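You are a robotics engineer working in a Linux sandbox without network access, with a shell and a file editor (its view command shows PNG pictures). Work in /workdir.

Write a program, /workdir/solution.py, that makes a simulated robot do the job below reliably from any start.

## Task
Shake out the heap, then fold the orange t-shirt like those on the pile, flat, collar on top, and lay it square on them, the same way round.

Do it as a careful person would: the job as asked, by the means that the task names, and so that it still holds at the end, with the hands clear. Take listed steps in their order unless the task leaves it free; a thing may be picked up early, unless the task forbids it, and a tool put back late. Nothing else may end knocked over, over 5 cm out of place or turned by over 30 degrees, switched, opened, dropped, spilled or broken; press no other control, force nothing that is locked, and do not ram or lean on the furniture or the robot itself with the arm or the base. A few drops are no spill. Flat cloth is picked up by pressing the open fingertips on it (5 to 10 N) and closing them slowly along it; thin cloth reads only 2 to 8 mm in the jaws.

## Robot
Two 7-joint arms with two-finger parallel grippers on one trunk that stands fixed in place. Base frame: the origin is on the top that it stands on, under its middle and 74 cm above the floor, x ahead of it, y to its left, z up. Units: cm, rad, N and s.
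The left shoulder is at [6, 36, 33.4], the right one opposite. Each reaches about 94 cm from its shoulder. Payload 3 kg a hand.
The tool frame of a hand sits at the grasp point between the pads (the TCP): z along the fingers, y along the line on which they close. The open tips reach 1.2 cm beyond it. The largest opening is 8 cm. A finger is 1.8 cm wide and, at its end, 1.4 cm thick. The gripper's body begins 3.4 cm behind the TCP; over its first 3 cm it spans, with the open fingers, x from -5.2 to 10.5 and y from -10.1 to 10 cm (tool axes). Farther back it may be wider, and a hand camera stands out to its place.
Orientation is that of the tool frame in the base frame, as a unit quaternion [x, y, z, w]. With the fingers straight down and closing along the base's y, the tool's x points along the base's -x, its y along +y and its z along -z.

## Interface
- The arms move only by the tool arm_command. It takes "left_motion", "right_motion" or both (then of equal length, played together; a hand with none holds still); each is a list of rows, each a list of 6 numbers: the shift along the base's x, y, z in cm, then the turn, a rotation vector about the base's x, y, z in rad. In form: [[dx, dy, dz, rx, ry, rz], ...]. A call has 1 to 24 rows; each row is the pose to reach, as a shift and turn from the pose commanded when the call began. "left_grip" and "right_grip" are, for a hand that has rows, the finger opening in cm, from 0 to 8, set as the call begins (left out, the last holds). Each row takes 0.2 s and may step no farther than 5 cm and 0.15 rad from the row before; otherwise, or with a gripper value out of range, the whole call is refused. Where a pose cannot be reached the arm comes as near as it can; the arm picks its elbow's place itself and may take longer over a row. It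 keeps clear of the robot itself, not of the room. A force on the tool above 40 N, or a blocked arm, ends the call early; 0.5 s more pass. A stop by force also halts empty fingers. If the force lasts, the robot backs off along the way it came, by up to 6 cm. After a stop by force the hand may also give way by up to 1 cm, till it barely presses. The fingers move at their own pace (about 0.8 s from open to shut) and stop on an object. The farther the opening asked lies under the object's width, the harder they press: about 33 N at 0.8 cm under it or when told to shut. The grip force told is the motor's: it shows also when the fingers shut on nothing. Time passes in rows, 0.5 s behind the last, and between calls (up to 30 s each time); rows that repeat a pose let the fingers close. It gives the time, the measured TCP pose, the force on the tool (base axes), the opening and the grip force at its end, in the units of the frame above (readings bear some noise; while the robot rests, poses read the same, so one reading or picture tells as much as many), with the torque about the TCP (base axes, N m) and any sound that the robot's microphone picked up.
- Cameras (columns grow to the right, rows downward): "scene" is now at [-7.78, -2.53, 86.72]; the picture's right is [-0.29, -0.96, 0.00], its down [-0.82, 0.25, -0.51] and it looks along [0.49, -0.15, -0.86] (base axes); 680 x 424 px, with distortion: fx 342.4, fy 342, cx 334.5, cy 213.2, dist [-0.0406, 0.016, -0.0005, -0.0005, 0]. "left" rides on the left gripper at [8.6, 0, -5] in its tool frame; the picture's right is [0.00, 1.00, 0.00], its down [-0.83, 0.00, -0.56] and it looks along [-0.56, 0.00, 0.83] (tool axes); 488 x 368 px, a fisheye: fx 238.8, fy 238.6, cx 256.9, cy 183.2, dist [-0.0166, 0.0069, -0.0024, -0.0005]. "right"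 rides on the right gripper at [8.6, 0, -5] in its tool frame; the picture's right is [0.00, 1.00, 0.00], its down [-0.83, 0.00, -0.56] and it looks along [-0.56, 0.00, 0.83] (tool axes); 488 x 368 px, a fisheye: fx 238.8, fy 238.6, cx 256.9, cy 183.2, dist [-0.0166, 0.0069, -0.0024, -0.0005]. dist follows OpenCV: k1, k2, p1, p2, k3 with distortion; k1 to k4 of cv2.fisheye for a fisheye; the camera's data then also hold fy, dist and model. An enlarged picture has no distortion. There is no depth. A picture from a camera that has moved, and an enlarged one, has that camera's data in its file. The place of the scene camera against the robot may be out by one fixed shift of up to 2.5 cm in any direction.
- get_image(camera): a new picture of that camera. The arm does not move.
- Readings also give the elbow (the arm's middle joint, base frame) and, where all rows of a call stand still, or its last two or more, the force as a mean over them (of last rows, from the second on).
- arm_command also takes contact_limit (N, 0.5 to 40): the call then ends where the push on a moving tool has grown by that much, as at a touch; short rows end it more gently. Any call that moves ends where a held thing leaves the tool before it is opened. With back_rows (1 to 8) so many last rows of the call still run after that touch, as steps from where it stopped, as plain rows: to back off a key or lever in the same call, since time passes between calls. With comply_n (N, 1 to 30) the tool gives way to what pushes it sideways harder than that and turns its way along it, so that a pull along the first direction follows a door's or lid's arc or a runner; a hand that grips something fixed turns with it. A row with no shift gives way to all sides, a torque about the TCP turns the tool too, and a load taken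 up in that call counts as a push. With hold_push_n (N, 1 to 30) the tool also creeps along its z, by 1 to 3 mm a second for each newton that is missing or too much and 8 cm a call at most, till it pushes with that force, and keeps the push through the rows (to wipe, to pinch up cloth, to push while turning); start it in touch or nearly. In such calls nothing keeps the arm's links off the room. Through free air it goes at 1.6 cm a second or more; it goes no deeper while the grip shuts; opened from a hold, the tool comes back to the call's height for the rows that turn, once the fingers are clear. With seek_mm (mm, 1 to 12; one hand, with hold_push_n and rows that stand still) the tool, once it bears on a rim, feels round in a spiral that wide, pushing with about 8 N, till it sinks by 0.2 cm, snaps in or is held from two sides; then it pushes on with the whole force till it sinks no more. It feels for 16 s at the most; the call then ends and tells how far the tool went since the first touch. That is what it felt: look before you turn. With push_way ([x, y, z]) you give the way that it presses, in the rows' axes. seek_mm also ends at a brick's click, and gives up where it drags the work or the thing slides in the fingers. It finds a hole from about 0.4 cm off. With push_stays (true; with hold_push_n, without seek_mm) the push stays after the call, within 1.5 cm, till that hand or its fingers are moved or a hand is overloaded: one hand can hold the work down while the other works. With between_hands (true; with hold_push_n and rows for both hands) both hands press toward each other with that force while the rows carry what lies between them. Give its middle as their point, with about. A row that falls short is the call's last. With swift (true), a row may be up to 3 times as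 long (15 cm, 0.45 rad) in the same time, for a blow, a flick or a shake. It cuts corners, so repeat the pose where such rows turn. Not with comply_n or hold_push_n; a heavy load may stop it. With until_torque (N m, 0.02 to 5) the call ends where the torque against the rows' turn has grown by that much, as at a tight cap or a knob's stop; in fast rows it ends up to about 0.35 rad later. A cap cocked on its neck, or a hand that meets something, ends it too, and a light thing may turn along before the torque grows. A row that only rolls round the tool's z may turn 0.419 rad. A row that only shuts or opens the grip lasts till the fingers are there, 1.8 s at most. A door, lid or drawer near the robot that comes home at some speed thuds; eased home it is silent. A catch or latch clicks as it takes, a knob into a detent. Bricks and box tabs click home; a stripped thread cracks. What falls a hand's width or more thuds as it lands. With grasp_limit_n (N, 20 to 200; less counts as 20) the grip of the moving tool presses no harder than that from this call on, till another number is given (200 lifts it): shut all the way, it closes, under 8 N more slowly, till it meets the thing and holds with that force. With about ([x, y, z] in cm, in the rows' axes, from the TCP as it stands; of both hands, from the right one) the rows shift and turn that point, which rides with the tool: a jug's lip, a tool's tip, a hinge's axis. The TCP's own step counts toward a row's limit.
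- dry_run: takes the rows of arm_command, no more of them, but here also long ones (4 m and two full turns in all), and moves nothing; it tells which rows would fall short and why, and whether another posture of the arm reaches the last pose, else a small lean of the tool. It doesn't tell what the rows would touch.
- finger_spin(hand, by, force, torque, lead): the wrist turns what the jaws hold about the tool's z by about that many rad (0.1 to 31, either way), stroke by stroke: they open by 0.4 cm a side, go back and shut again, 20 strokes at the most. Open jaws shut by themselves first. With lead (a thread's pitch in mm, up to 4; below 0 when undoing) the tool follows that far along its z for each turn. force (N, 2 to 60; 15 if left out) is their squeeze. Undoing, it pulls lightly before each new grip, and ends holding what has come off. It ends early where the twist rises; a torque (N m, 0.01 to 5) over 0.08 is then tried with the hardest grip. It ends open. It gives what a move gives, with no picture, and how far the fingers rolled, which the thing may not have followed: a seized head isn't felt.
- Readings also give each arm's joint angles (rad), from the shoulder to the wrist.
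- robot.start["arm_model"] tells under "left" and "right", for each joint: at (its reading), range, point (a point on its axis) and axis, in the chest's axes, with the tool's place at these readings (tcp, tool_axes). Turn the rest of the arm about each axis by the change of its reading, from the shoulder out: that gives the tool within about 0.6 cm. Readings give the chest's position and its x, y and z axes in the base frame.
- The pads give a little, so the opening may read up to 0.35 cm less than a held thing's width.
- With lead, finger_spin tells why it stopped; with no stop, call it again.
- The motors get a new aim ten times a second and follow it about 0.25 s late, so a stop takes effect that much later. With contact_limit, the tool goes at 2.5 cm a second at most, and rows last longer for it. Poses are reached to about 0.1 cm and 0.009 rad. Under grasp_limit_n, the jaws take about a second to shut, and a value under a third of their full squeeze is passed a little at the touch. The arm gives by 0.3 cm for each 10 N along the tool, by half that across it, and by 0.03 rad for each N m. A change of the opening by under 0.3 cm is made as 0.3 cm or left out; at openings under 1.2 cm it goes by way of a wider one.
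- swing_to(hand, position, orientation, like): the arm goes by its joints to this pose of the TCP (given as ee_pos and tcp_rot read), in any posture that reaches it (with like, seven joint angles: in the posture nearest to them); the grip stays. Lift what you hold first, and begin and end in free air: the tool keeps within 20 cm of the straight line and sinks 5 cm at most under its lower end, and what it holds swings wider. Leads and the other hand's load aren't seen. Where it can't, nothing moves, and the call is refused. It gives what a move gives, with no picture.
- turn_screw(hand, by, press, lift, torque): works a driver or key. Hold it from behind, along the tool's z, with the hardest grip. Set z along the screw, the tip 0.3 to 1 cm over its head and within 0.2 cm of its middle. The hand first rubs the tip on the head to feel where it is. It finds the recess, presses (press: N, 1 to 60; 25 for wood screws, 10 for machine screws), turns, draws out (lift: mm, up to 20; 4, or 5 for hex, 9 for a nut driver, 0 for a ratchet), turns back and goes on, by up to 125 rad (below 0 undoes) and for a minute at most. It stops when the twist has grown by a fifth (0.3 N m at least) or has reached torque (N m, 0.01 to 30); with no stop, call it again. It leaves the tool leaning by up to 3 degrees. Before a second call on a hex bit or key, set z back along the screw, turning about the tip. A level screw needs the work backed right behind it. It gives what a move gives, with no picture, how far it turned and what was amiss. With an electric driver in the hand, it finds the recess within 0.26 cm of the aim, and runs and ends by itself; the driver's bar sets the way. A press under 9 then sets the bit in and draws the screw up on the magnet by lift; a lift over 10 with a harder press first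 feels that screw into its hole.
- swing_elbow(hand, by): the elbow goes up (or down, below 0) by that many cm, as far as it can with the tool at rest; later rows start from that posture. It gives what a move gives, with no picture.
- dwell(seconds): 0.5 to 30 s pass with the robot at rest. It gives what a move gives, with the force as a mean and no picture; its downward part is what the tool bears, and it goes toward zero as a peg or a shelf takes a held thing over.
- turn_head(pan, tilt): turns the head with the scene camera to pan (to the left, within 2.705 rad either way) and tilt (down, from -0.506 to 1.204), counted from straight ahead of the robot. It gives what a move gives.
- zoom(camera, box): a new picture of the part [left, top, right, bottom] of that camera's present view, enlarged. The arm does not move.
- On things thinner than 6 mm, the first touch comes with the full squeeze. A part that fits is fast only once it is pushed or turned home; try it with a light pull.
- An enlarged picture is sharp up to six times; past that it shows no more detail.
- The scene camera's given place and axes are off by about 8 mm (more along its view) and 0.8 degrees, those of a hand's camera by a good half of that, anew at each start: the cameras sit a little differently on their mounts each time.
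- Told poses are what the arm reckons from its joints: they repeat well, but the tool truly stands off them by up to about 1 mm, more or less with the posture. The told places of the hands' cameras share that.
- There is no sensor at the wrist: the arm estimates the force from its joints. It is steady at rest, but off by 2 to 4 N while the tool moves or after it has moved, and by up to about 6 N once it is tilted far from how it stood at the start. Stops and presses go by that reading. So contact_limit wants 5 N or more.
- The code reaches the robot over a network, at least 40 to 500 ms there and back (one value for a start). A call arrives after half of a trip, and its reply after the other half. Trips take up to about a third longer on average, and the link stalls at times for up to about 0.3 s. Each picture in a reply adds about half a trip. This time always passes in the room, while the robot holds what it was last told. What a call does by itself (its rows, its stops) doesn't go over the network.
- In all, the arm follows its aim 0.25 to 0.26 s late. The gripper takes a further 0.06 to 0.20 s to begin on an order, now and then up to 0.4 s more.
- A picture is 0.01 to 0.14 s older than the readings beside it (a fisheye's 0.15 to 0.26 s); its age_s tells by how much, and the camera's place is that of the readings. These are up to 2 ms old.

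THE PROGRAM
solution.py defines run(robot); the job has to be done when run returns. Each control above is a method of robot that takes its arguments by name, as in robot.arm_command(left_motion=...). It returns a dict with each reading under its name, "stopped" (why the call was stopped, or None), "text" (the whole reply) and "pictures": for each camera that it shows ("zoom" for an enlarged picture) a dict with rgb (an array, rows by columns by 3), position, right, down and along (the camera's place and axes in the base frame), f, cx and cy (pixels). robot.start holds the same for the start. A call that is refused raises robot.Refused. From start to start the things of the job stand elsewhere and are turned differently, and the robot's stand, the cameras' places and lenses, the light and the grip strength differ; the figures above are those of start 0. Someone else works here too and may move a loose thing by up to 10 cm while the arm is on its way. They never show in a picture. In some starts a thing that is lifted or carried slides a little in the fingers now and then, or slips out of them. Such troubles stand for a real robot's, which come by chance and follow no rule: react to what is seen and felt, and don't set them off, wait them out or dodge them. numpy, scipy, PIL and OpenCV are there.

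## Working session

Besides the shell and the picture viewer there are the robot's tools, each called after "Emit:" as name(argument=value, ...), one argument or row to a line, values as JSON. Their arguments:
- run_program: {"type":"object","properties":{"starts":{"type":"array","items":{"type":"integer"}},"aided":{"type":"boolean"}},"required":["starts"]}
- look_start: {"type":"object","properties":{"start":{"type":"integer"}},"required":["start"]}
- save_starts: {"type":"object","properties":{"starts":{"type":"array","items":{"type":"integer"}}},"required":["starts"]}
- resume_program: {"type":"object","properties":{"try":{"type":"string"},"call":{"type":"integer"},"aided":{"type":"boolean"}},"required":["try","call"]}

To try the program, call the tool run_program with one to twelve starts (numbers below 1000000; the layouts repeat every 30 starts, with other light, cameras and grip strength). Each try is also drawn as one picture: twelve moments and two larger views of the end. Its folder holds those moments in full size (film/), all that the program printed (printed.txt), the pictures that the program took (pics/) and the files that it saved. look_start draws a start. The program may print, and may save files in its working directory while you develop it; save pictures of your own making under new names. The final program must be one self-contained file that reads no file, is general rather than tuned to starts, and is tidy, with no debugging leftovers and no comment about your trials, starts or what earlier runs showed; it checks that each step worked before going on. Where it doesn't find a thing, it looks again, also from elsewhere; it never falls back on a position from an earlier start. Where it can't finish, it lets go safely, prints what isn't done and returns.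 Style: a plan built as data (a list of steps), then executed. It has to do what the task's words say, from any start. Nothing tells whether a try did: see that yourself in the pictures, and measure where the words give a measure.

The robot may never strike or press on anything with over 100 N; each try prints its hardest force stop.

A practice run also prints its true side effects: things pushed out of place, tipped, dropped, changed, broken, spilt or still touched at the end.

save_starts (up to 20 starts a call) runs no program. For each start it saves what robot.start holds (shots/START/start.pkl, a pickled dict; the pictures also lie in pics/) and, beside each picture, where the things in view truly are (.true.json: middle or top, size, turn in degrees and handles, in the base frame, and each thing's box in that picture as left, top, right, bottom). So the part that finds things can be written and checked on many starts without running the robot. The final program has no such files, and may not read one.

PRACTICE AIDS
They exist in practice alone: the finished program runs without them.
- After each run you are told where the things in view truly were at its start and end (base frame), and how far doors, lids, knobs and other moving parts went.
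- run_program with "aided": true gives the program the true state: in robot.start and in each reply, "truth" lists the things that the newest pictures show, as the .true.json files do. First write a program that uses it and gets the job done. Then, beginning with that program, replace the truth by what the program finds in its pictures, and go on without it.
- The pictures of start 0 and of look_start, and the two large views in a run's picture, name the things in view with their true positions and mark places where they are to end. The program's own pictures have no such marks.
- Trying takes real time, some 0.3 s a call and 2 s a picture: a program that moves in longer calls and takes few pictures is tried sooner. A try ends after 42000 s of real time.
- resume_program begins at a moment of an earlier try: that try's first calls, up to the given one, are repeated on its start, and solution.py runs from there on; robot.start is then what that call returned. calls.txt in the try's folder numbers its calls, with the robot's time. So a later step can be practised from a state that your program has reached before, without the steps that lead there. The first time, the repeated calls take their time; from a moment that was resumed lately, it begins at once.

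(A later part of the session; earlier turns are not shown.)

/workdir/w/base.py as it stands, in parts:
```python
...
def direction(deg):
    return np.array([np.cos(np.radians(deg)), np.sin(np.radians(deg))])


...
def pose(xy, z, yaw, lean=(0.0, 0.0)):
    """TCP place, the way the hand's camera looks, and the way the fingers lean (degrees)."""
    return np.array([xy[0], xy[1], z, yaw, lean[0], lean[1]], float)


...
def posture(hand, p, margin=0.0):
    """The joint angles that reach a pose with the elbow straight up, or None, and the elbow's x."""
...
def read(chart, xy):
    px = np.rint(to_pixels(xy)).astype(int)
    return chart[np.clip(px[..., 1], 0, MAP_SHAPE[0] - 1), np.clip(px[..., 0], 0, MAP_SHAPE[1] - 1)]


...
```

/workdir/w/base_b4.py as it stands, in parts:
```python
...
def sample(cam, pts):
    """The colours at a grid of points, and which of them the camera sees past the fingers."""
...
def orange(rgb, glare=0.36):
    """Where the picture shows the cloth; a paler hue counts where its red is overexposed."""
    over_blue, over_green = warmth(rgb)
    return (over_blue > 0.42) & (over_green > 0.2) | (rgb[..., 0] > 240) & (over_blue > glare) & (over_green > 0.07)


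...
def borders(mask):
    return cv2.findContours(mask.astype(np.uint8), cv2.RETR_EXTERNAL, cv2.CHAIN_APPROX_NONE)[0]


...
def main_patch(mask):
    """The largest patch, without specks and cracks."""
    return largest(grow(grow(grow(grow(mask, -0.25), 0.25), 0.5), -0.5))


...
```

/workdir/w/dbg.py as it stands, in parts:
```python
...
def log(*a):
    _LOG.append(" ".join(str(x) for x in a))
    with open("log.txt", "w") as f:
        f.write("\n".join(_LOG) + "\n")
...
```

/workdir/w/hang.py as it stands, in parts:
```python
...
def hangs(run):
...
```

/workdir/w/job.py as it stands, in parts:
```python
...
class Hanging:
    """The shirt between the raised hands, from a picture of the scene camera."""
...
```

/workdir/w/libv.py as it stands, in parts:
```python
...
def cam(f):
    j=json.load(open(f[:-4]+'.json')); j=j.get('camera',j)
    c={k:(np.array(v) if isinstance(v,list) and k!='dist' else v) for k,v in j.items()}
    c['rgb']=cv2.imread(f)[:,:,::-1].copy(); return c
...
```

View /tmp/b.png

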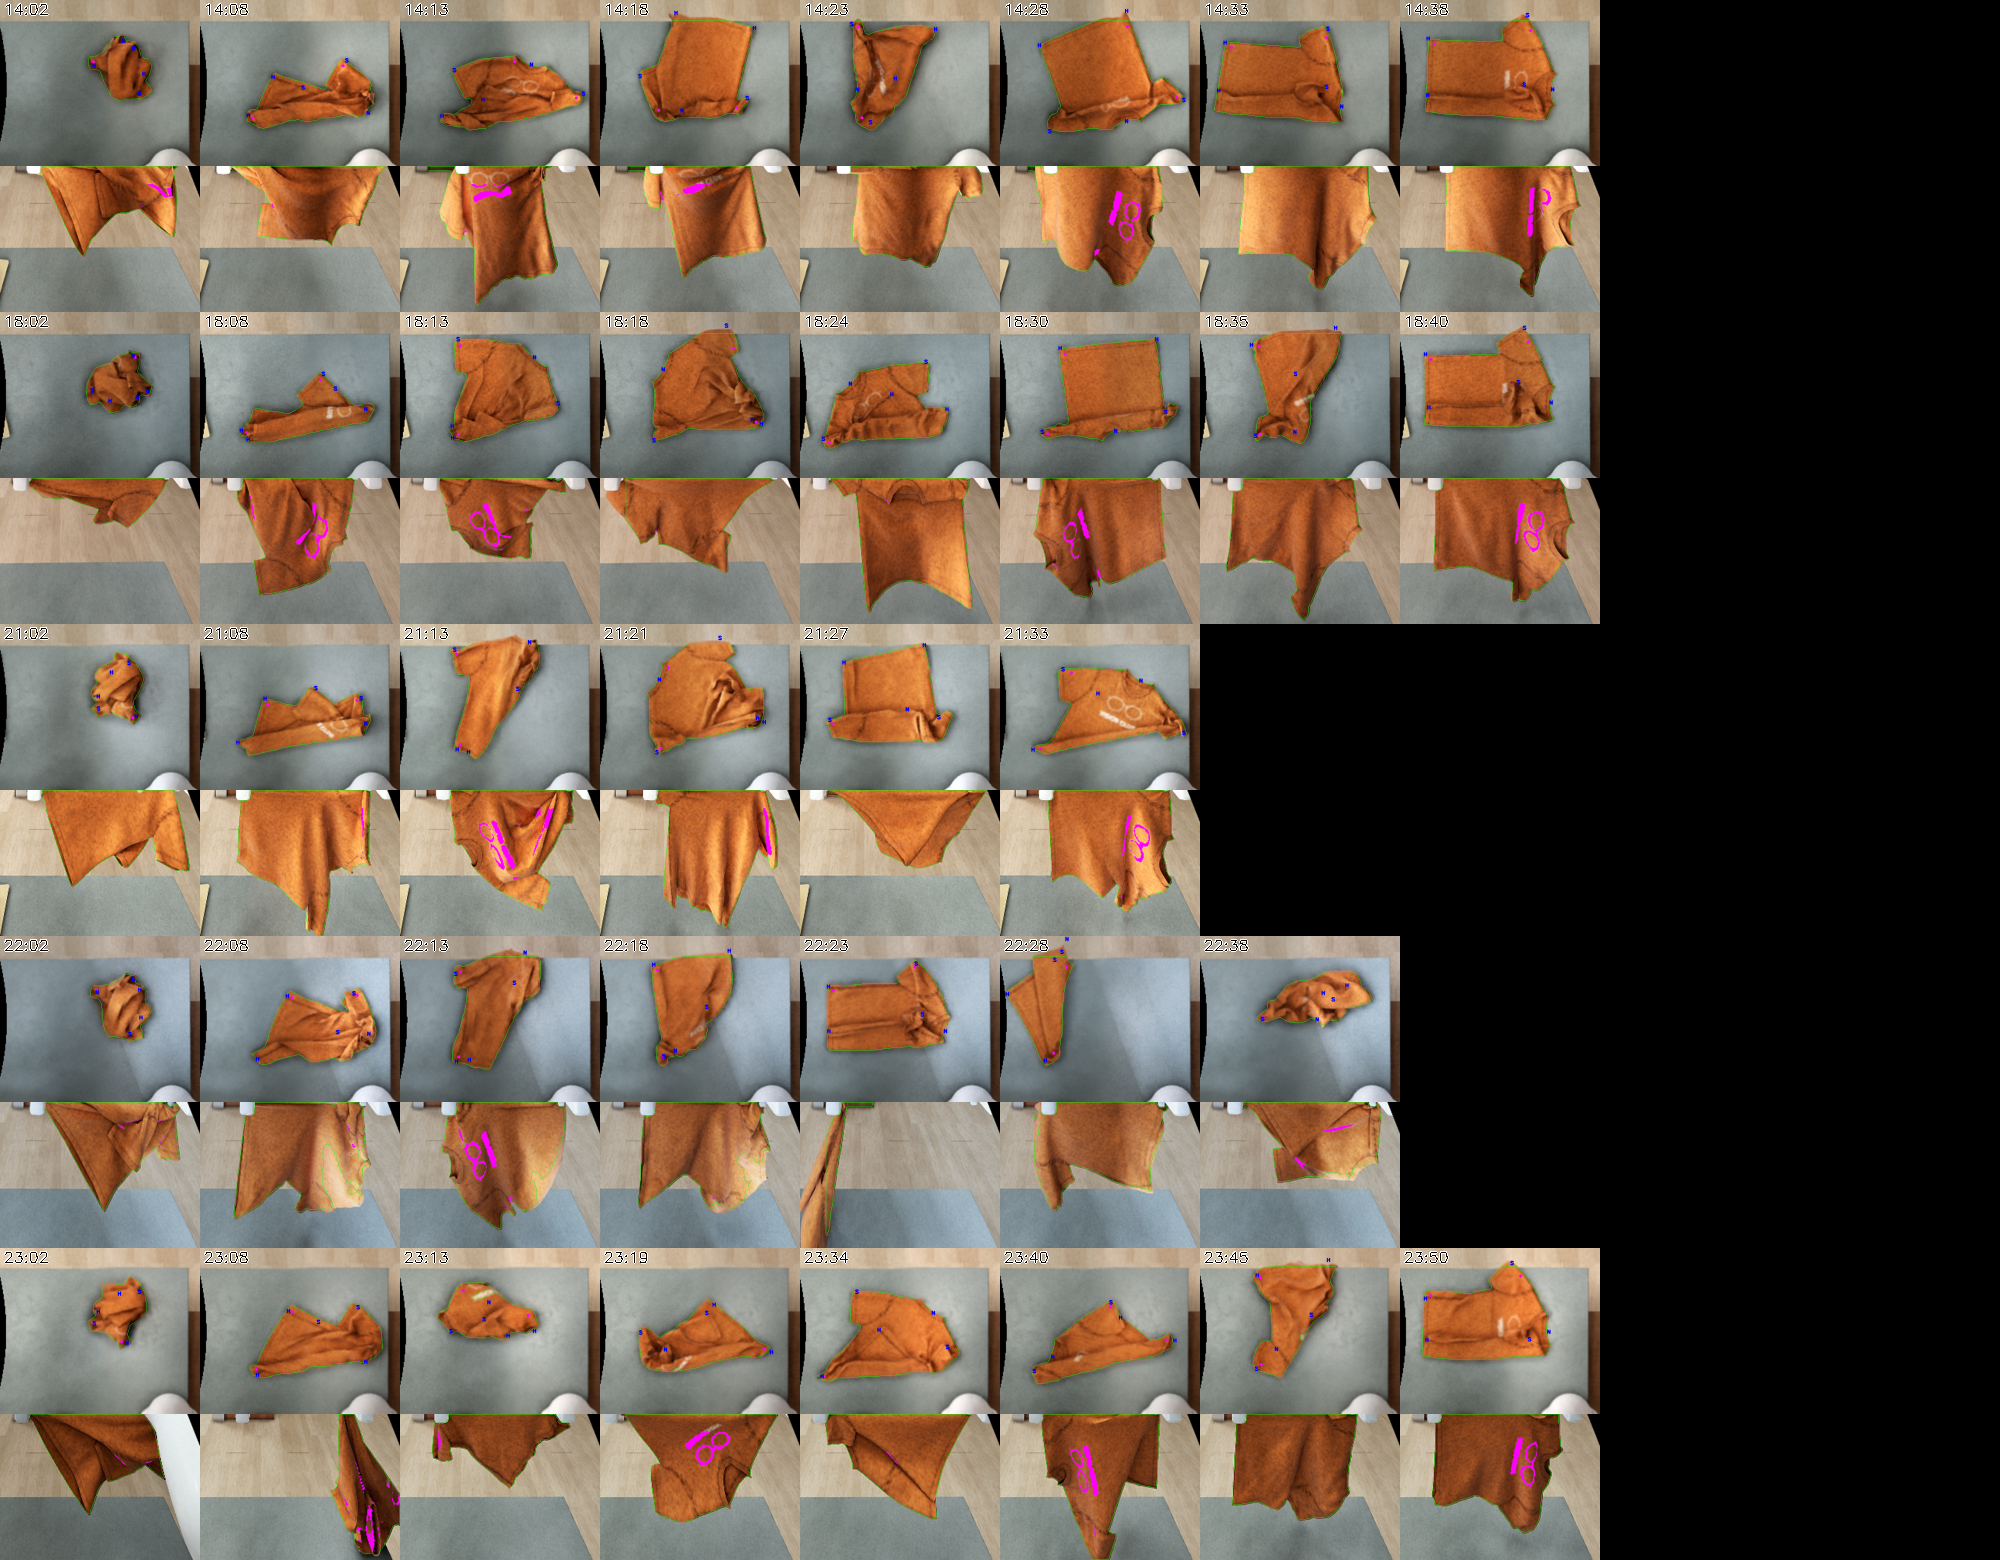

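```bash
cd /workdir; for s in 12 13 14 15 16 17 18 19 20 21 22 23; do echo "== $s"; grep -E "^(ROUND|options|TAUT|HANG|LAY|TROUBLE|STEP shake|STEP fold the)" runs/018_start$s/log.txt | cut -c1-130 | awk '/^ROUND/{printf "\n%s %s %s %s %s %s |",$1,$2,$3,$4,$5,$6; next} /^options/{printf " %s |",substr($0,9,40); next} /^TAUT/{printf " span %s",$2; next} /^HANG/{printf " fill %s pr %s hl %s",$3,$5,$7; next} /^LAY/{printf " -> %s %s %s", $2,$3,$4; next} {printf "\n%s",substr($0,1,70)}'; echo; done
```

```text
== 12

STEP shake out the heap span 41.7 fill 29.7 pr 0 hl 0.0 -> False right None
ROUND t=72 area 0.69 matched 97 | [(5.5, None, 22.3), (4.8, None, 22.3), ( | span 33.7 fill 35.1 pr 35 hl -4.0 -> True right None
ROUND t=110 area 0.48 matched 49 | [(8.5, 'left', 22.3), (4.1, None, 22.3), | span 34.8 fill 32.9 pr 0 hl 7.0 -> True left left
ROUND t=156 area 0.75 matched 94 | [(11.5, 'left', 20.3), (9.5, 'left', 22. | span 33.3 fill 38.1 pr 35 hl 12.8 -> True left left
ROUND t=192 area 0.76 matched 102 |
STEP fold the other side in
TROUBLE it is not square on the pile
== 13

STEP shake out the heap span 37.5 fill 26.9 pr 1 hl 0.0 -> False right None
ROUND t=63 area 0.50 matched 55 | [(4.1, None, 22.3), (3.1, None, 22.3), ( | span 32.1 fill 39.9 pr 17 hl 8.9 -> True left None
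ROUND t=96 area 0.76 matched 96 | [(11.7, 'left', 20.5), (9.7, 'left', 22. | span 34.8 fill 39.4 pr 52 hl 15.1 -> True left left
ROUND t=124 area 0.79 matched 99 |
STEP fold the other side in
== 14

STEP shake out the heap span 42.6 fill 18.3 pr 11 hl 0.0 -> False right None
ROUND t=75 area 0.39 matched 46 | [(2.8, None, 22.3), (2.7, None, 22.3), ( | span 46.5 fill 17.6 pr 1 hl 0.0 -> False right None
ROUND t=109 area 0.51 matched 66 | [(2.6, None, 22.3), (2.4, None, 22.3), ( | span 26.0 fill 42.7 pr 29 hl 0.0 -> False right None
ROUND t=138 area 0.68 matched 63 | [(6.7, 'right', 22.3), (5.0, None, 22.3) | span 29.3 fill 32.3 pr 16 hl -5.4 -> True right None
ROUND t=170 area 0.44 matched 61 | [(8.5, 'left', 22.3), (3.1, None, 22.3), | span 36.0 fill 27.0 pr 0 hl 0.0 -> False left left
ROUND t=206 area 0.80 matched 89 | [(8.2, 'left', 22.3), (6.0, 'left', 22.3 | span 32.3 fill 36.9 pr 43 hl 13.0 -> True left left
ROUND t=238 area 0.72 matched 89 | [(10.4, 'left', 20.6), (8.3, 'left', 22. | span 34.1 fill 36.3 pr 0 hl 8.8 -> True left left
ROUND t=266 area 0.78 matched 96 | [(11.6, 'left', 19.5), (9.5, 'left', 22. | span 34.4 fill 35.0 pr 30 hl 13.9 -> True left left
ROUND t=294 area 0.77 matched 101 |
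STEP fold the other side in
== 15

STEP shake out the heap span 39.4 fill 22.2 pr 3 hl 0.0 -> False right None
ROUND t=61 area 0.68 matched 70 | [(7.7, 'left', 22.3), (4.7, None, 22.3), | span 29.0 fill 39.3 pr 33 hl 23.4 -> True left None
ROUND t=92 area 0.73 matched 84 | [(10.0, 'left', 20.2), (8.4, 'left', 22. | span 35.0 fill 38.6 pr 0 hl 8.6 -> True left left
ROUND t=121 area 0.78 matched 103 | [(11.7, 'left', 20.9), (9.9, 'left', 22. | span 34.4 fill 39.9 pr 34 hl 13.4 -> True left left
ROUND t=150 area 0.80 matched 103 |
STEP fold the other side in
TROUBLE stopped in row 16 (left hand): the arm was blocked (arm near t
== 16

STEP shake out the heap span 35.8 fill 17.4 pr 0 hl 0.0 -> False right None
ROUND t=77 area 0.39 matched 56 | [(3.1, None, 22.3), (2.7, None, 22.3), ( | span 28.7 fill 42.5 pr 6 hl 2.3 -> True left None
ROUND t=124 area 0.69 matched 52 | [(3.8, None, 22.3), (3.8, None, 22.3), ( | span 24.8 fill 35.2 pr 1 hl 0.0 -> False right None
ROUND t=175 area 0.69 matched 70 | [(3.6, None, 22.3), (3.6, None, 22.3), ( |
TROUBLE stopped in row 2 (left hand): the arm was blocked (arm near th
ROUND t=194 area 0.69 matched 70 | [(3.5, None, 22.3), (3.5, None, 22.3), ( | span 27.2 fill 39.8 pr 0 hl -4.1 -> True right None
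ROUND t=239 area 0.47 matched 54 | [(8.5, 'left', 22.3), (4.2, None, 22.3), | span 27.3 fill 40.2 pr 30 hl 11.6 -> True left left
ROUND t=290 area 0.59 matched 52 | [(5.0, None, 22.3), (4.9, None, 22.3), ( | span 29.2 fill 44.6 pr 0 hl 10.0 -> True left None
ROUND t=332 area 0.73 matched 60 | [(8.6, 'left', 18.9), (6.6, 'right', 18. | span 27.2 fill 41.3 pr 39 hl 14.9 -> True left left
ROUND t=369 area 0.65 matched 65 | [(7.6, 'left', 20.7), (5.5, 'left', 22.3 | span 26.3 fill 45.5 pr 0 hl 0.0 -> False left left
ROUND t=402 area 0.76 matched 59 |
== 17

STEP shake out the heap span 46.8 fill 6.2 pr 0 hl 0.0 -> False right None
ROUND t=79 area 0.39 matched 54 | [(2.3, None, 22.3), (2.2, None, 22.3), ( | span 31.7 fill 32.4 pr 8 hl -0.4 -> True right None
ROUND t=113 area 0.52 matched 54 | [(8.5, 'left', 22.3), (3.3, None, 22.3), | span 32.1 fill 29.2 pr 17 hl 0.0 -> False left left
ROUND t=153 area 0.80 matched 63 | [(9.8, 'left', 18.8), (7.6, 'left', 22.3 |
TROUBLE stopped in row 2 (left hand): the arm was blocked (arm near th
ROUND t=172 area 0.80 matched 64 | [(7.6, 'left', 22.3), (1.8, None, 22.3), | span 32.9 fill 27.4 pr 4 hl 0.0 -> False right None
ROUND t=206 area 0.81 matched 55 | [(1.8, None, 22.3), (1.6, None, 22.3), ( | span 28.8 fill 28.9 pr 6 hl 0.0 -> False right None
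ROUND t=242 area 0.82 matched 85 | [(9.2, 'left', 18.8), (6.8, 'left', 22.3 | span 30.9 fill 34.6 pr 1 hl 7.6 -> True left left
ROUND t=275 area 0.75 matched 82 | [(11.7, 'left', 20.9), (9.7, 'left', 22. | span 35.2 fill 32.7 pr 34 hl 17.9 -> True left left
ROUND t=308 area 0.78 matched 95 |
STEP fold the other side in
== 18

STEP shake out the heap span 42.1 fill 10.0 pr 0 hl 0.0 -> False right None
ROUND t=68 area 0.33 matched 38 | [(4.0, None, 22.3), (3.3, None, 22.3), ( | span 34.0 fill 30.1 pr 32 hl 0.0 -> False right None
ROUND t=106 area 0.62 matched 55 | [(4.9, None, 22.3), (4.9, None, 22.3), ( | span 35.7 fill 19.6 pr 30 hl 0.0 -> False right None
ROUND t=148 area 0.64 matched 54 | [(4.2, None, 22.3), (3.7, None, 22.3), ( | span 45.5 fill 18.8 pr 0 hl 0.0 -> False right None
ROUND t=198 area 0.55 matched 62 |
TROUBLE the shirt does not lie open
STEP shake out the heap span 42.6 fill 30.3 pr 0 hl 0.0 -> False right None
ROUND t=270 area 0.72 matched 102 | [(5.6, None, 22.3), (4.9, None, 22.3), ( | span 33.8 fill 37.5 pr 27 hl -10.6 -> True right None
ROUND t=310 area 0.51 matched 51 | [(8.5, 'left', 22.3), (3.4, None, 22.3), | span 33.7 fill 35.3 pr 0 hl 7.1 -> True left left
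ROUND t=357 area 0.74 matched 93 | [(11.6, 'left', 19.9), (9.5, 'left', 22. | span 33.5 fill 40.0 pr 38 hl 13.9 -> True left left
ROUND t=390 area 0.79 matched 100 |
STEP fold the other side in
== 19

STEP shake out the heap span 42.1 fill 25.7 pr 64 hl 0.0 -> False right None
ROUND t=64 area 0.51 matched 60 | [(3.1, None, 22.3), (2.8, None, 22.3), ( | span 31.1 fill 36.4 pr 1 hl 12.9 -> True left None
ROUND t=102 area 0.67 matched 59 | [(5.4, None, 22.3), (3.1, None, 22.3), ( | span 40.3 fill 25.1 pr 37 hl 0.0 -> False right None
ROUND t=130 area 0.59 matched 75 | [(3.1, None, 22.3), (2.7, None, 22.3), ( | span 44.2 fill 22.7 pr 0 hl 0.0 -> False right None
ROUND t=162 area 0.57 matched 75 |
TROUBLE the shirt does not lie open
STEP shake out the heap span 51.6 fill 23.2 pr 1 hl 0.0 -> False right None
ROUND t=231 area 0.68 matched 80 | [(5.4, 'right', 22.0), (3.0, 'right', 22 | span 29.7 fill 41.5 pr 29 hl -12.5 -> True right right
ROUND t=262 area 0.53 matched 55 | [(8.5, 'left', 22.0), (3.2, None, 22.3), | span 30.7 fill 34.5 pr 14 hl 2.9 -> True left left
ROUND t=310 area 0.77 matched 82 | [(10.4, 'left', 19.3), (8.8, 'left', 22. |
TROUBLE the cloth slipped from the fingers
ROUND t=341 area 0.30 matched 45 | [(3.0, None, 22.3), (2.4, None, 22.3), ( | span 35.2 fill 34.3 pr 50 hl -1.9 -> True right None
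ROUND t=375 area 0.53 matched 59 |
== 20

STEP shake out the heap span 44.1 fill 18.9 pr 0 hl 0.0 -> False right None
ROUND t=63 area 0.56 matched 68 | [(10.0, 'left', 21.1), (7.8, 'left', 22. |
TROUBLE the cloth slipped from the fingers
ROUND t=96 area 0.30 matched 45 | [(2.0, None, 22.3), (1.9, None, 22.3), ( | span 22.0 fill 39.9 pr 15 hl 0.0 -> False right None
ROUND t=123 area 0.53 matched 54 |
TROUBLE the shirt does not lie open
STEP shake out the heap span 52.9 fill 26.0 pr 46 hl 0.0 -> False right None
ROUND t=181 area 0.62 matched 68 | [(7.0, 'left', 19.2), (4.8, 'left', 22.3 | span 26.9 fill 46.3 pr 1 hl 0.0 -> False left left
ROUND t=210 area 0.73 matched 56 | [(3.5, None, 22.3), (3.4, None, 22.3), ( | span 18.7 fill 60.9 pr 32 hl 0.0 -> False right None
ROUND t=240 area 0.81 matched 64 | [(5.8, 'right', 22.3), (3.1, None, 22.3) | span 38.0 fill 34.7 pr 3 hl -1.0 -> True right right
ROUND t=273 area 0.48 matched 62 | [(8.5, 'left', 22.3), (3.1, None, 22.3), | span 38.2 fill 31.0 pr 35 hl 0.0 -> False left left
ROUND t=308 area 0.79 matched 80 | [(6.1, 'right', 22.3), (4.3, None, 22.3) | span 32.4 fill 40.6 pr 0 hl -11.4 -> True right right
ROUND t=338 area 0.54 matched 46 | [(8.5, 'left', 22.3), (3.8, None, 22.3), | span 34.8 fill 34.4 pr 29 hl 16.6 -> True left left
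ROUND t=374 area 0.66 matched 83 | [(9.9, 'left', 21.4), (8.4, 'left', 22.3 | span 35.1 fill 43.5 pr 1 hl 11.1 -> True left left
ROUND t=401 area 0.77 matched 105 |
== 21

STEP shake out the heap span 42.0 fill 23.9 pr 0 hl 0.0 -> False right None
ROUND t=74 area 0.40 matched 48 | [(3.9, None, 22.3), (3.0, None, 22.3), ( | span 35.8 fill 36.3 pr 5 hl -1.1 -> True right None
ROUND t=103 area 0.47 matched 51 | [(8.5, 'left', 22.3), (3.1, None, 22.3), | span 35.8 fill 28.8 pr 60 hl 0.0 -> False left left
ROUND t=138 area 0.67 matched 52 | [(3.9, None, 22.3), (3.7, None, 22.3), ( |
TROUBLE a grip lies off the table
ROUND t=149 area 0.67 matched 51 | [(3.6, None, 22.3), (3.6, None, 22.3), ( | span 32.3 fill 36.6 pr 17 hl 0.9 -> True left None
ROUND t=185 area 0.66 matched 59 |
TROUBLE the shirt does not lie open
STEP shake out the heap span 50.7 fill 14.6 pr 0 hl 0.0 -> False right None
ROUND t=250 area 0.59 matched 87 | [(8.7, 'left', 19.3), (6.5, 'left', 22.3 | span 34.2 fill 35.9 pr 28 hl 15.3 -> True left left
ROUND t=280 area 0.78 matched 93 |
STEP fold the other side in
TROUBLE stopped in row 17 (left hand): the arm was blocked (arm near t
== 22

STEP shake out the heap span 39.5 fill 21.7 pr 2 hl 0.0 -> False right None
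ROUND t=70 area 0.47 matched 46 | [(4.2, None, 22.3), (3.5, None, 22.3), ( | span 33.2 fill 34.2 pr 2 hl -13.9 -> True right None
ROUND t=105 area 0.51 matched 51 | [(8.5, 'left', 22.3), (3.3, None, 22.3), | span 32.1 fill 35.5 pr 45 hl -8.4 -> True right left
ROUND t=144 area 0.48 matched 48 | [(8.5, 'left', 22.3), (2.1, None, 22.3), | span 32.7 fill 32.9 pr 0 hl 8.0 -> True left left
ROUND t=186 area 0.63 matched 60 | [(6.1, None, 22.3), (4.4, None, 22.3), ( | span 40.1 fill 3.7 pr 0 hl 0.0 -> False right None
ROUND t=218 area 0.32 matched 36 | [(3.4, None, 22.3), (3.4, None, 22.3), ( | span 32.1 fill 31.0 pr 0 hl 0.0 -> False right None
ROUND t=257 area 0.64 matched 88 |
TROUBLE the shirt does not lie open
STEP shake out the heap
TROUBLE the cloth slipped from the fingers
STEP shake out the heap span 40.5 fill 20.3 pr 11 hl 0.0 -> False right None
ROUND t=379 area 0.50 matched 78 |
== 23

STEP shake out the heap span 43.8 fill 18.0 pr 1 hl 0.0 -> False right None
ROUND t=74 area 0.48 matched 44 | [(3.0, None, 22.3), (2.6, None, 22.3), ( | span 31.6 fill 18.7 pr 29 hl 0.0 -> False right None
TROUBLE the cloth slipped from the fingers
ROUND t=118 area 0.28 matched 48 | [(2.9, None, 22.3), (2.7, None, 22.3), ( | span 32.0 fill 18.5 pr 4 hl 0.0 -> False right None
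ROUND t=147 area 0.41 matched 45 |
TROUBLE the shirt does not lie open
STEP shake out the heap span 50.0 fill 21.6 pr 40 hl 0.0 -> False right None
ROUND t=215 area 0.63 matched 84 | [(9.8, 'left', 19.4), (7.5, 'left', 22.3 |
TROUBLE stopped in row 1 (left hand): the arm was blocked (upper arm o
ROUND t=232 area 0.63 matched 84 | [(7.5, 'left', 22.3), (5.4, None, 22.3), |
TROUBLE stopped in row 1 (left hand): the arm was blocked; the command
ROUND t=253 area 0.63 matched 82 |
TROUBLE the shirt does not lie open
STEP shake out the heap span 44.9 fill 20.5 pr 1 hl 0.0 -> False right None
ROUND t=318 area 0.42 matched 48 | [(3.1, None, 22.3), (2.7, None, 22.3), ( | span 35.2 fill 31.7 pr 41 hl -8.4 -> True right None
ROUND t=353 area 0.44 matched 45 | [(8.5, 'left', 22.3), (3.2, None, 22.3), | span 33.3 fill 34.0 pr 0 hl 6.5 -> True left left
ROUND t=396 area 0.70 matched 79 | [(10.7, 'left', 19.7), (8.6, 'left', 22. | span 35.9 fill 32.5 pr 39 hl 14.3 -> True left left
ROUND t=426 area 0.76 matched 95 |
STEP fold the other side in
TROUBLE stopped in row 1 (left hand): the arm was blocked (arm near th
```

```bash
cd /workdir; for s in 15 21 23; do echo == $s; grep -B3 -A1 "TROUBLE stopped in row 1[67]\|TROUBLE stopped in row 1 (left hand): the arm was blocked (arm near" runs/018_start$s/log.txt | cut -c1-260; done; echo; grep -A22 "ROUND t=215" runs/018_start23/log.txt | cut -c1-250 | grep -v "^    T"
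```

```text
== 15
PINCH {'left': ([50.1, -9.5], 1.5, -179, 12, 0.65), 'right': ([35.9, -10.5], 1.5, 1, 12, 0.68)}
  t=230.6 l (46.3 -14.6 32.0) w0.65 F(-3 2 -0) e24 q(0.2 0.5 0.8 1.6 -0.2 1.3 -1.9) r (33.9 -16.5 32.2) w0.68 F(-1 2 -1) e-6 q(0.7 -0.7 -0.0 2.8 -0.1 0.9 0.5) 175s  stopped in row 16 (left hand): the arm was blocked (arm near the other arm); the commanded pose
  OFF {'left': [42.0, 5.0, 32.0, -96.0, 0.0, -9.0], 'right': [42.0, -6.0, 32.0, 84.0, -0.0, 9.0]} ['right hand out of reach, approached as far as the arm can: row 16 (row 16: the arm would meet the other arm; short by 0.9 cm and 0.087 rad)']
TROUBLE stopped in row 16 (left hand): the arm was blocked (arm near the other arm); the commanded pose is now the measured one
  t=232.1 l (46.3 -14.5 48.0) w0.65 F(-2 -0 -3) e23 q(0.3 0.5 0.8 1.1 -0.2 1.7 -1.9) r (33.9 -16.5 44.0) w4.98 F(-0 -1 1) e-7 q(0.7 -0.8 -0.0 2.5 -0.1 1.3 0.5) 42s {'right_grip': 5.0} 
== 21
PINCH {'left': ([48.8, -9.5], 1.5, -177, 12, 0.68), 'right': ([34.7, -10.7], 1.5, 3, 12, 0.74)}
  t=356.8 l (46.4 -13.1 32.6) w0.65 F(1 0 1) e20 q(0.5 0.3 0.4 1.6 0.0 1.3 -2.0) r (34.2 -16.1 32.8) w0.68 F(2 0 0) e-6 q(0.7 -0.7 -0.0 2.8 -0.1 0.9 0.4) 169s  stopped in row 17 (left hand): the arm was blocked (arm near the other arm); the commanded pose is n
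  OFF {'left': [42.0, 7.0, 33.0, -100.0, -1.0, -9.0], 'right': [41.0, -6.0, 33.0, 80.0, 1.0, 9.0]} ['right hand out of reach, approached as far as the arm can: row 17 (row 17: the arm would meet the other arm; short by 1.1 cm and 0.087 rad)']
TROUBLE stopped in row 17 (left hand): the arm was blocked (arm near the other arm); the commanded pose is now the measured one
  t=358.3 l (46.4 -13.2 48.1) w0.65 F(4 0 -1) e20 q(0.5 0.4 0.4 1.2 0.0 1.7 -1.9) r (34.1 -16.1 44.0) w5.02 F(1 -1 0) e-7 q(0.7 -0.8 -0.0 2.5 -0.1 1.3 0.4) 38s {'right_grip': 5.0} 
== 23
  OFF {'left': [42.0, 7.0, 32.0, -95.0, -0.0, -9.0], 'right': [42.0, -5.0, 32.0, 85.0, 0.0, 9.0]} ['right hand out of reach, approached as far as the arm can: row 15 (row 15: the arm would meet the other arm; short by 0.3 cm and 0.035 rad)']
  t=504.2 l (45.9 -11.7 31.2) w0.77 F(2 -3 0) e20 q(0.4 0.3 0.5 1.7 -0.0 1.2 -1.9) r (34.7 -15.6 31.5) w0.79 F(-2 -0 0) e-4 q(0.7 -0.7 -0.1 2.8 -0.1 0.9 0.4) 41s  stopped in row 1 (left hand): the arm was blocked (arm near the other arm); the commanded pose is
  OFF {'left': [41.0, 11.0, 32.0, -82.0, 2.0, -11.0], 'right': [43.0, -3.0, 32.0, 98.0, -2.0, 11.0]} ['right hand out of reach, approached as far as the arm can: row 1 (row 1: the arm would meet the other arm; short by 0.7 cm and 0.07 rad)']
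TROUBLE stopped in row 1 (left hand): the arm was blocked (arm near the other arm); the commanded pose is now the measured one
  t=505.8 l (45.9 -11.8 48.1) w0.77 F(1 -3 -1) e19 q(0.4 0.3 0.6 1.3 -0.0 1.6 -1.8) r (34.7 -15.6 44.0) w5.02 F(-2 -0 0) e-6 q(0.7 -0.8 -0.0 2.5 -0.1 1.2 0.3) 70s {'right_grip': 5.0} 

ROUND t=215 area 0.63 matched 84 spilt 0 angle 322 middle [24.6 -9.6] laid None
  show 24 survey
options [(9.8, 'left', 19.4), (7.5, 'left', 22.3), (5.4, None, 22.3), (3.2, None, 22.3), (3.0, None, 22.3), (2.7, None, 22.3)]
  DRY 22 every row is in reach
  show 25 pair
  t=218.8 l (20.3 12.7 14.0) w4.03 F(-0 -1 -1) e2 q(0.8 -0.4 0.3 3.0 0.2 0.7 0.2) r (46.9 -0.9 14.0) w4.00 F(-1 0 0) e20 q(0.4 0.3 0.3 2.3 -0.1 0.6 -0.8) 16s {'left_grip': 4.0, 'right_grip': 4.0} 
  show 26 close
  aim left [0. 0.] 0.13
  show 27 close
  aim right [0.2 0. ] 0.06
  t=223.5 l (20.1 12.6 13.9) w4.03 F(0 0 0) e-14 q(0.0 -0.7 1.2 2.9 0.9 1.0 -0.3) r (46.9 -0.8 14.0) w4.00 F(-2 1 0) e20 q(0.4 0.3 0.3 2.3 -0.1 0.6 -0.8) 16s  stopped in row 1 (left hand): the arm was blocked (upper arm on something outside); the com
  OFF {'left': [20.0, 13.0, 2.0, -38.0, -2.0, 1.0], 'right': [47.0, -1.0, 2.0, 93.0, 0.0, 0.0]} []
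TROUBLE stopped in row 1 (left hand): the arm was blocked (upper arm on something outside); the commanded pose is now the measured one
  t=224.6 l (20.1 12.6 13.9) w5.04 F(0 0 -0) e-14 q(0.0 -0.7 1.2 2.9 0.9 1.0 -0.3) r (46.9 -0.9 14.0) w4.99 F(-2 1 0) e20 q(0.4 0.3 0.3 2.3 -0.1 0.6 -0.8) 3s {'left_grip': 5.0, 'right_grip': 5.0} 
  t=225.4 l (20.1 12.7 16.0) w5.04 F(-0 -1 1) e-15 q(0.1 -0.8 1.2 2.9 0.9 1.1 -0.3) r (46.9 -0.9 16.0) w4.99 F(-2 -0 1) e19 q(0.4 0.2 0.3 2.3 -0.1 0.7 -0.8) 3s  
  SWING refused left
  t=229.4 l (20.1 12.6 16.0) w5.04 F(-0 -1 2) e-14 q(0.1 -0.8 1.1 2.9 0.8 1.0 -0.3) r (36.0 -30.0 42.0) w4.99 F(-2 2 0) e-11 q(0.2 -0.8 -0.0 2.6 -0.0 1.4 -1.4) 12s {'SWING': 'right'} 
  t=232.1 l (35.0 2.0 42.0) w5.04 F(0 -1 -1) e4 q(0.9 -0.4 -0.0 2.2 -0.0 1.3 -0.7) r (36.0 -30.0 42.0) w4.99 F(-2 2 0) e-11 q(0.2 -0.8 -0.0 2.6 -0.0 1.4 -1.4) 7s {'SWING': 'left'} 
ROUND t=232 area 0.63 matched 84 spilt 0 angle 322 middle [24.6 -9.6] laid None
  show 28 survey
options [(7.5, 'left', 22.3), (5.4, None, 22.3), (3.2, None, 22.3), (3.0, None, 22.3), (2.7, None, 22.3), (2.2, None, 22.3)]
  DRY 20 every row is in reach
  show 29 pair
```

```bash
cd /workdir; cat w/hang.py w/t21.py; cat w/mk.sh; wc -l w/mock2.py w/fake.py; grep -h "^FAR\|^MEASURE\|^folded" runs/018_start{12,13,14,15,17,18,21,23}/log.txt | grep -v "face_down False" | cut -c1-200
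```

```text
from libv import *
exec(open('dbg.py').read()+open('base.py').read())
HANG=np.array([44.,-13.])
def hangs(run):
    out=[]
    for d in sorted(glob.glob(f'/workdir/runs/{run}_start*'),key=lambda d:int(d.split('start')[1])):
        L=open(d+'/log.txt').read().split('\n'); info=[]
        for l in L:
            if l.startswith('TAUT'): span=float(l.split()[1])
            if l.startswith('    T '):
                m=re.match(r'    T (\[\[.*\]\]) (\[.*\])',l); T=np.array(ast.literal_eval(m.group(1))+[ast.literal_eval(m.group(2))])
            m=re.match(r'  show (\d+) face',l)
            if m: info.append(dict(n=int(m.group(1)),span=span,T=T))
        Z=[f for f in sorted(glob.glob(d+'/pics/*zoom.png'))]
        c0=cam(Z[0]); Z=[f for f in Z if np.allclose(cam(f)['along'],c0['along'],atol=2e-3) and abs(cam(f)['f']-c0['f'])<3 and abs(cam(f)['cy']-c0['cy'])<3]
        if len(Z)!=len(info): print('mismatch',d,len(Z),len(info))
        out+=[(d.split('start')[1]+':%d'%i['n'],f,i) for f,i in zip(Z,info)]
    return out
if __name__=='__main__':
    H=hangs('017'); print(len(H))
    ims=[cv2.resize(cv2.imread(f),(480,480*cv2.imread(f).shape[0]//cv2.imread(f).shape[1])) for n,f,i in H if n in ('5:21','5:26','11:16','11:31','6:16','6:11','10:26','8:11')]
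    h=min(i.shape[0] for i in ims); ims=[i[:h] for i in ims]
    cv2.imwrite('/tmp/a.png',np.vstack([np.hstack(ims[:4]),np.hstack(ims[4:8])]))
from hang import *
src=open('job.py').read(); exec(src[:src.index('SURVEY = ')])
show=lambda *a:None; log=lambda *a:None
for n,f,i in hangs('017'):
    h=Hanging(cam(f),i['span'],10.5); T=i['T']
    kind=''.join(c+('l' if p[1]>-13 else 'r') for c,p in zip('HHSSN',T) if p[2]>39.5 and abs(p[1]+13)>i['span']/2-5)
    if h.by_side: print(n,kind,h.shows_front,'%.1f'%h.hem_leftward,end=' | ')
for c in "$@"; do (V=${V:-0} python3 mock2.py $c 0 > /tmp/o$c 2>&1 &) ; [ $((++n%2)) = 0 ] && sleep 16; done; sleep 3; while pgrep -f mock2.py >/dev/null; do sleep 1; done
for c in "$@"; do echo == $c; cut -c1-200 /tmp/o$c | grep -v "^    swing" | sed -e "s/'//g"; done
   67 w/mock2.py
  114 w/fake.py
  181 total
folded? face_down True print 0.0 cover 1.00 off [-0.2 -0.2 -0.2 -0.2 -0.3 -0.5 -0.7 -1.  -1.3 -1.6 -2. ] {'hem': 0.3, 'sleeve': 0.6, 'shoulder': 0.7}
FAR {'left': ([12.2, 1.4], 8.2), 'right': ([20.0, 33.2], 9.7)} [ 42.9 -10.8] -94.0 [-0.029  8.569]
MEASURE strip [ 42.8 -10.6] -92 15.9 x 43.0 fill 1.00 jut [0.4 1. ]
MEASURE packet [ 42.5 -18.9] -87 16.1 x 22.0 fill 1.00 jut [0.6 0.9]
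folded? face_down True print 0.0 cover 0.99 off [ 0.7  0.8  0.7  0.5  0.5  0.2 -0.  -0.6 -0.8 -1.1 -1.2] {'hem': 0.3, 'sleeve': 0.1, 'shoulder': 0.8}
FAR {'left': ([12.4, 1.0], 7.8), 'right': ([20.2, 33.5], 9.5)} [ 43.3 -11.5] -93.0 [-0.041  9.572]
MEASURE strip [ 42.6 -11.2] -91 16.2 x 43.5 fill 1.00 jut [0.4 1.2]
MEASURE packet [ 42.1 -19.3] -88 16.0 x 22.2 fill 1.01 jut [0.4 0.9]
folded? face_down True print 0.0 cover 0.99 off [ 0.1  0.1 -0.2 -0.4 -0.7 -1.1 -1.7 -1.9 -1.8 -1.9 -2.4] {'hem': 1.0, 'sleeve': 0.4, 'shoulder': 0.2}
folded? face_down True print 0.0 cover 1.00 off [ 0.8  0.9  1.   0.8  0.5  0.  -0.3 -0.3 -0.6 -1.  -1.4] {'hem': 0.4, 'sleeve': 0.1, 'shoulder': 0.3}
FAR {'left': ([12.2, 1.3], 7.7), 'right': ([19.7, 33.2], 9.5)} [ 43.4 -11.2] -95.0 [-0.046  9.8  ]
MEASURE strip [ 42.9 -11.2] -93 16.7 x 42.2 fill 1.00 jut [0.6 1.1]
MEASURE packet [ 42.4 -18.7] -89 17.6 x 21.5 fill 1.00 jut [0.2 1.3]
folded? face_down True print 0.0 cover 0.98 off [ 0.1  0.1  0.  -0.1 -0.2 -0.6 -0.8 -0.5  0.2 -0.2 -3.8] {'hem': 0.8, 'sleeve': 0.5, 'shoulder': 1.3}
folded? face_down True print 0.0 cover 1.00 off [-0.   0.3  0.3  0.3  0.3  0.1 -0.2 -0.5 -0.6 -0.7 -0.8] {'hem': 0.2, 'sleeve': 0.1, 'shoulder': 0.9}
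FAR {'left': ([12.4, 1.0], 8.2), 'right': ([20.1, 33.3], 9.4)} [ 43.8 -11. ] -93.0 [-0.01  8.96]
MEASURE strip [ 42.8 -10.7] -92 16.9 x 43.5 fill 1.00 jut [0.4 1.1]
MEASURE packet [ 42.7 -18.8] -89 17.1 x 22.0 fill 1.01 jut [0.3 1. ]
folded? face_down True print 4.3 cover 0.99 off [ 0.4  0.4  0.4  0.4  0.2 -0.2 -0.6 -1.  -1.4 -1.5 -1.9] {'hem': 0.1, 'sleeve': 0.5, 'shoulder': 1.0}
FAR {'left': ([12.4, 1.1], 7.7), 'right': ([19.8, 33.3], 9.6)} [ 43.7 -14.7] -95.0 [-0.052  9.26 ]
MEASURE strip [ 43.3 -14.3] -92 16.1 x 44.0 fill 1.00 jut [0.4 1.1]
MEASURE packet [ 43.  -18.6] -90 16.2 x 22.6 fill 1.00 jut [0.3 0.9]
folded? face_down True print 0.0 cover 1.00 off [ 1.   1.1  1.2  1.1  1.1  0.8  0.7  0.3  0.  -0.5 -1.3] {'hem': 0.2, 'sleeve': 0.1, 'shoulder': 0.5}
FAR {'left': ([12.3, 1.1], 7.5), 'right': ([20.1, 33.5], 9.2)} [ 43.2 -11. ] -94.0 [-0.039 10.081]
MEASURE strip [ 42.  -10.4] -93 16.7 x 42.8 fill 1.01 jut [0.5 1.3]
MEASURE packet [ 41.9 -18.1] -87 17.3 x 21.5 fill 1.01 jut [0.2 0.9]
folded? face_down True print 0.0 cover 1.00 off [0.3 0.9 0.8 0.9 0.8 0.6 0.5 0.3 0.2 0.3 0.2] {'hem': 0.9, 'sleeve': 0.7, 'shoulder': 1.0}
FAR {'left': ([12.1, 1.6], 7.9), 'right': ([19.2, 34.1], 8.9)} [43.6 -9.5] -91.0 [7.00e-03 9.16e+00]
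MEASURE strip [42.7 -9.1] -92 17.2 x 42.1 fill 1.01 jut [0.5 1.1]
MEASURE packet [ 41.8 -19. ] -87 17.3 x 22.4 fill 1.01 jut [0.5 0.9]
folded? face_down True print 0.0 cover 1.00 off [ 0.1  0.4  0.5  0.3  0.3  0.2 -0.  -0.7 -1.  -1.1 -1.3] {'hem': 0.9, 'sleeve': 0.5, 'shoulder': 0.3}
FAR {'left': ([11.9, 2.1], 8.1), 'right': ([19.8, 33.2], 9.6)} [ 44. -10.] -92.0 [-0.03   9.284]
MEASURE strip [43.7 -9.7] -91 17.4 x 42.3 fill 1.01 jut [0.3 1.1]
MEASURE packet [ 43.1 -18.3] -88 17.3 x 20.9 fill 1.01 jut [0.5 1.1]
```

```bash
cd /workdir/w; cat > t30.py <<'E'
exec(open('dbg.py').read()+open('base.py').read())
for z in (1.5,5,14):
  print('z',z)
  for lean in (-20,-10,0,10):
    out=[]
    for r in (20,24,27,30,33,36,40,45,50):
        j,e=posture('right',pose((6+r*0.7071,-36+r*0.7071),z,0,lean*direction(45)))
        out.append('   -      ' if j is None else '%.2f/%5.2f'%(j[3],j[5]))
    print('%3d'%lean,' '.join(out))
E
python3 t30.py; cd ..; grep -h "hold_push_n" runs/01[78]_start*/log.txt | grep -i "force\|stopped" | cut -c1-240 | head -12; python3 - <<'E'
import glob,re,collections
C=collections.defaultdict(lambda:[0,0])
for f in glob.glob('/workdir/runs/01[678]_start*/log.txt'):
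    L=open(f).read().split('\n')
    for i,l in enumerate(L):
        if "{'hold_push_n': 7}" in l:
            for m in re.finditer(r'([lr]) \(([-\d.]+) ([-\d.]+) ([-\d.]+)\) w([\d.]+) F\((\S+) (\S+) (\S+)\) e\S+ q\(([^)]*)\)',l):
                if float(m.group(4))<4 and float(m.group(5))>3:
                    q6=float(m.group(9).split()[5]); C[round(q6,1)][0]+=1; C[round(q6,1)][1]+= 'stopped' in l or 'stopped' in L[i+1]
print(sorted(C.items()))
E
```

```text
z 1.5
-20    -       2.93/ 0.34 2.85/ 0.39 2.76/ 0.45 2.67/ 0.50 2.57/ 0.55 2.44/ 0.62 2.27/ 0.71 2.09/ 0.80
-10    -          -       2.95/ 0.13 2.86/ 0.18 2.78/ 0.24 2.69/ 0.29 2.56/ 0.36 2.40/ 0.45 2.23/ 0.54
  0    -          -          -       2.95/-0.11 2.87/-0.04 2.79/ 0.02 2.67/ 0.09 2.51/ 0.18 2.35/ 0.28
 10    -          -          -       3.01/-0.43 2.94/-0.35 2.86/-0.28 2.75/-0.20 2.60/-0.10 2.45/ 0.00
z 5
-20    -       2.97/ 0.47 2.88/ 0.51 2.79/ 0.55 2.69/ 0.59 2.60/ 0.64 2.47/ 0.70 2.30/ 0.78 2.11/ 0.86
-10    -          -       2.99/ 0.26 2.90/ 0.31 2.81/ 0.35 2.72/ 0.39 2.59/ 0.45 2.43/ 0.53 2.25/ 0.61
  0    -          -          -       3.00/ 0.03 2.91/ 0.08 2.82/ 0.12 2.70/ 0.19 2.54/ 0.27 2.38/ 0.35
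 10    -          -          -          -       2.99/-0.23 2.90/-0.17 2.79/-0.10 2.64/-0.01 2.48/ 0.07
z 14
-20    -       2.98/ 0.86 2.89/ 0.85 2.80/ 0.86 2.71/ 0.87 2.61/ 0.89 2.48/ 0.92 2.31/ 0.98 2.12/ 1.04
-10    -          -       3.01/ 0.67 2.92/ 0.66 2.83/ 0.66 2.73/ 0.67 2.61/ 0.70 2.44/ 0.75 2.27/ 0.80
  0    -          -          -          -       2.95/ 0.43 2.85/ 0.44 2.73/ 0.46 2.57/ 0.50 2.40/ 0.56
 10    -          -          -          -          -       2.96/ 0.18 2.84/ 0.20 2.68/ 0.24 2.52/ 0.29
  t=126.8 l (31.9 -0.6 1.5) w0.27 F(0 0 3) e19 q(0.9 0.4 0.0 2.5 -0.1 0.2 -0.2) r (39.2 -25.7 1.5) w0.36 F(-1 0 2) e23 q(0.3 0.3 0.0 2.8 0.1 0.0 -1.6) 31s {'left_grip': 0.0, 'right_grip': 0.0, 'hold_push_n': 7} stopped in row 1 (right hand)
  t=127.0 l (51.3 1.5 1.5) w3.98 F(-1 1 1) e26 q(0.7 0.6 -0.0 2.1 0.1 0.4 -2.1) r (22.0 1.7 1.3) w3.95 F(-1 -2 3) e15 q(1.1 0.4 0.1 2.6 -0.2 0.1 1.4) 52s {'hold_push_n': 7} stopped in row 3 (right hand): the force on the tool passed its lim
  t=140.0 l (42.0 30.0 30.1) w4.97 F(-2 -1 1) e-1 q(0.6 -0.6 -0.4 2.7 -0.2 1.0 -1.2) r (40.5 -29.0 1.5) w2.35 F(1 0 4) e23 q(0.3 0.3 -0.0 2.8 0.5 0.0 -2.9) 20s {'right_grip': 0.0, 'hold_push_n': 7} stopped in row 1 (right hand): the force o
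  t=319.5 l (53.7 -13.7 1.5) w0.38 F(-2 -2 3) e27 q(0.8 0.9 0.0 1.6 -0.0 0.7 -1.3) r (37.7 -38.4 1.5) w0.41 F(-2 1 10) e23 q(-0.0 0.3 0.0 2.9 0.2 -0.1 -1.4) 164s {'left_grip': 0.0, 'right_grip': 0.0, 'hold_push_n': 7} stopped in row 1 (righ
  t=23.0 l (42.1 30.0 30.0) w8.01 F(-1 -1 -1) e-1 q(0.6 -0.6 -0.4 2.7 -0.3 1.0 -1.2) r (30.1 -19.5 1.4) w0.37 F(-2 1 4) e20 q(0.6 0.3 0.1 3.0 0.2 -0.1 -2.4) 75s {'right_grip': 0.0, 'hold_push_n': 7} stopped in row 1 (right hand): the force 
[(-0.1, [14, 2]), (0.0, [28, 2]), (0.1, [79, 1]), (0.2, [82, 1]), (0.3, [127, 0]), (0.4, [67, 1]), (0.5, [24, 0]), (0.6, [48, 0]), (0.7, [13, 1]), (0.8, [5, 0]), (0.9, [2, 0]), (1.0, [1, 0])]
```

```bash
cd /workdir; python3 - <<'E'
import glob,re,ast,numpy as np
rows=[]
for f in sorted(glob.glob('/workdir/runs/01[678]_start*/log.txt')):
    L=open(f).read().split('\n')
    for i,l in enumerate(L):
        if l.startswith('PINCH'):
            P=ast.literal_eval(re.sub(r'np.float64\(([^)]*)\)',r'\1',l[6:]))
            seq=[]
            for k in L[i+1:]:
                if k.startswith(('PINCH','ROUND','STEP','MEASURE')): break
                m=re.match(r'  t=\S+ l \(([^)]*)\) w([\d.]+) .* r \(([^)]*)\) w([\d.]+)',k)
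                if m: seq.append((m.groups(),k))
            for h,p in P.items():
                j=1 if h=='left' else 3
                ws=[float(s[0][j]) for s in seq]
                lost=[n for n,w in enumerate(ws) if w<0.08]
                rows.append((p[4],p[3],bool(lost),p[1]))
                if lost or p[4]<=0.1: print(f[14:25],h,p,'widths',ws[:7], 'lost at',seq[lost[0]][0][j-1] if lost else None)
R=np.array(rows,float); print(len(R))
for lo,hi in ((-30,-15),(-15,-5),(-5,5),(5,20)):
    m=(R[:,1]>=lo)&(R[:,1]<hi); print(lo,hi,m.sum(),R[m,2].sum(),(R[m,0]<=0.1).sum(), np.median(R[m,0]))
E
```

```text
017_start5/ right ([38.5, -25.4], 2.2, 106, 0, 0.29) widths [0.26, 0.0, 5.04, 5.04, 5.04, 5.04, 5.04] lost at 44.0 -37.0 46.0
017_start7/ left ([46.2, -5.8], 1.9, -75, 0, 0.69) widths [0.63, 0.63, 0.63, 0.63, 0.0, 5.0, 5.0] lost at 44.0 10.5 46.0
018_start19 right ([51.6, -18.3], 1.3, 43, 0, 0.44) widths [0.44, 0.0, 4.97, 4.97, 4.97, 4.97, 4.97] lost at 44.0 -33.3 46.0
018_start20 left ([33.4, 2.7], 2.2, -64, 0, 0.3) widths [0.27, 0.05, 5.0, 5.0, 5.0, 5.0, 5.0] lost at 44.0 9.2 45.9
018_start23 left ([21.7, 2.2], 2.2, -33, 0, 0.42) widths [0.35, 0.2, 0.0, 5.04, 5.04, 5.04, 5.04] lost at 23.7 1.2 2.8
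479
-30 -15 9 0.0 0 0.42
-15 -5 5 0.0 0 0.46
-5 5 364 5.0 0 0.4
5 20 101 0.0 0 0.4
```

```bash
cd /workdir/w; cat > t31.py <<'E'
from hang import *
import pickle
src=open('job.py').read(); exec(src[:src.index('SURVEY = ')])
show=lambda *a:None; log=lambda *a:None
D=[]
for run in ('017','018'):
  for n,f,i in hangs(run):
    if not 24<i['span']<41: continue
    T=i['T']; c=cam(f)
    rgb,seen=sample(c,Hanging.SPOTS)
    D.append((run+'_'+n,i['span'],T,rgb,seen))
pickle.dump(D,open('/tmp/hangs.pkl','wb')); print(len(D))
tiles=[]
for n,span,T,rgb,seen in D:
    cloth=main_patch(orange(rgb,0.27)&seen&(Hanging.Y<23.5))
    if cloth.sum()/span/16<26: continue
    im=np.ascontiguousarray(rgb[:,:,::-1]); im=cv2.copyMakeBorder(im,14,0,0,0,0)
    cv2.drawContours(im,[b+(0,14) for b in borders(cloth)],-1,(0,255,0),1)
    for ch,p in zip('HHSSN',T):
        cv2.putText(im,ch,(int((32-(p[1]+13))*4)-4,int((44.5-min(p[2],43))*4)+20),0,0.45,(255,0,0),2)
    cv2.putText(im,'%s %.0f %.0f'%(n[1:],span,cloth.sum()/span/16),(2,11),0,0.42,(255,255,255),1)
    tiles.append(im[:,22:-22])
print(len(tiles))
while len(tiles)%9: tiles.append(tiles[0]*0)
R=[np.hstack(tiles[i:i+9]) for i in range(0,len(tiles),9)]
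h=(len(R)+1)//2
cv2.imwrite('/tmp/a.png',np.vstack(R[:h])); cv2.imwrite('/tmp/b.png',np.vstack(R[h:]))
E
python3 t31.py
```

```text
112
91
```

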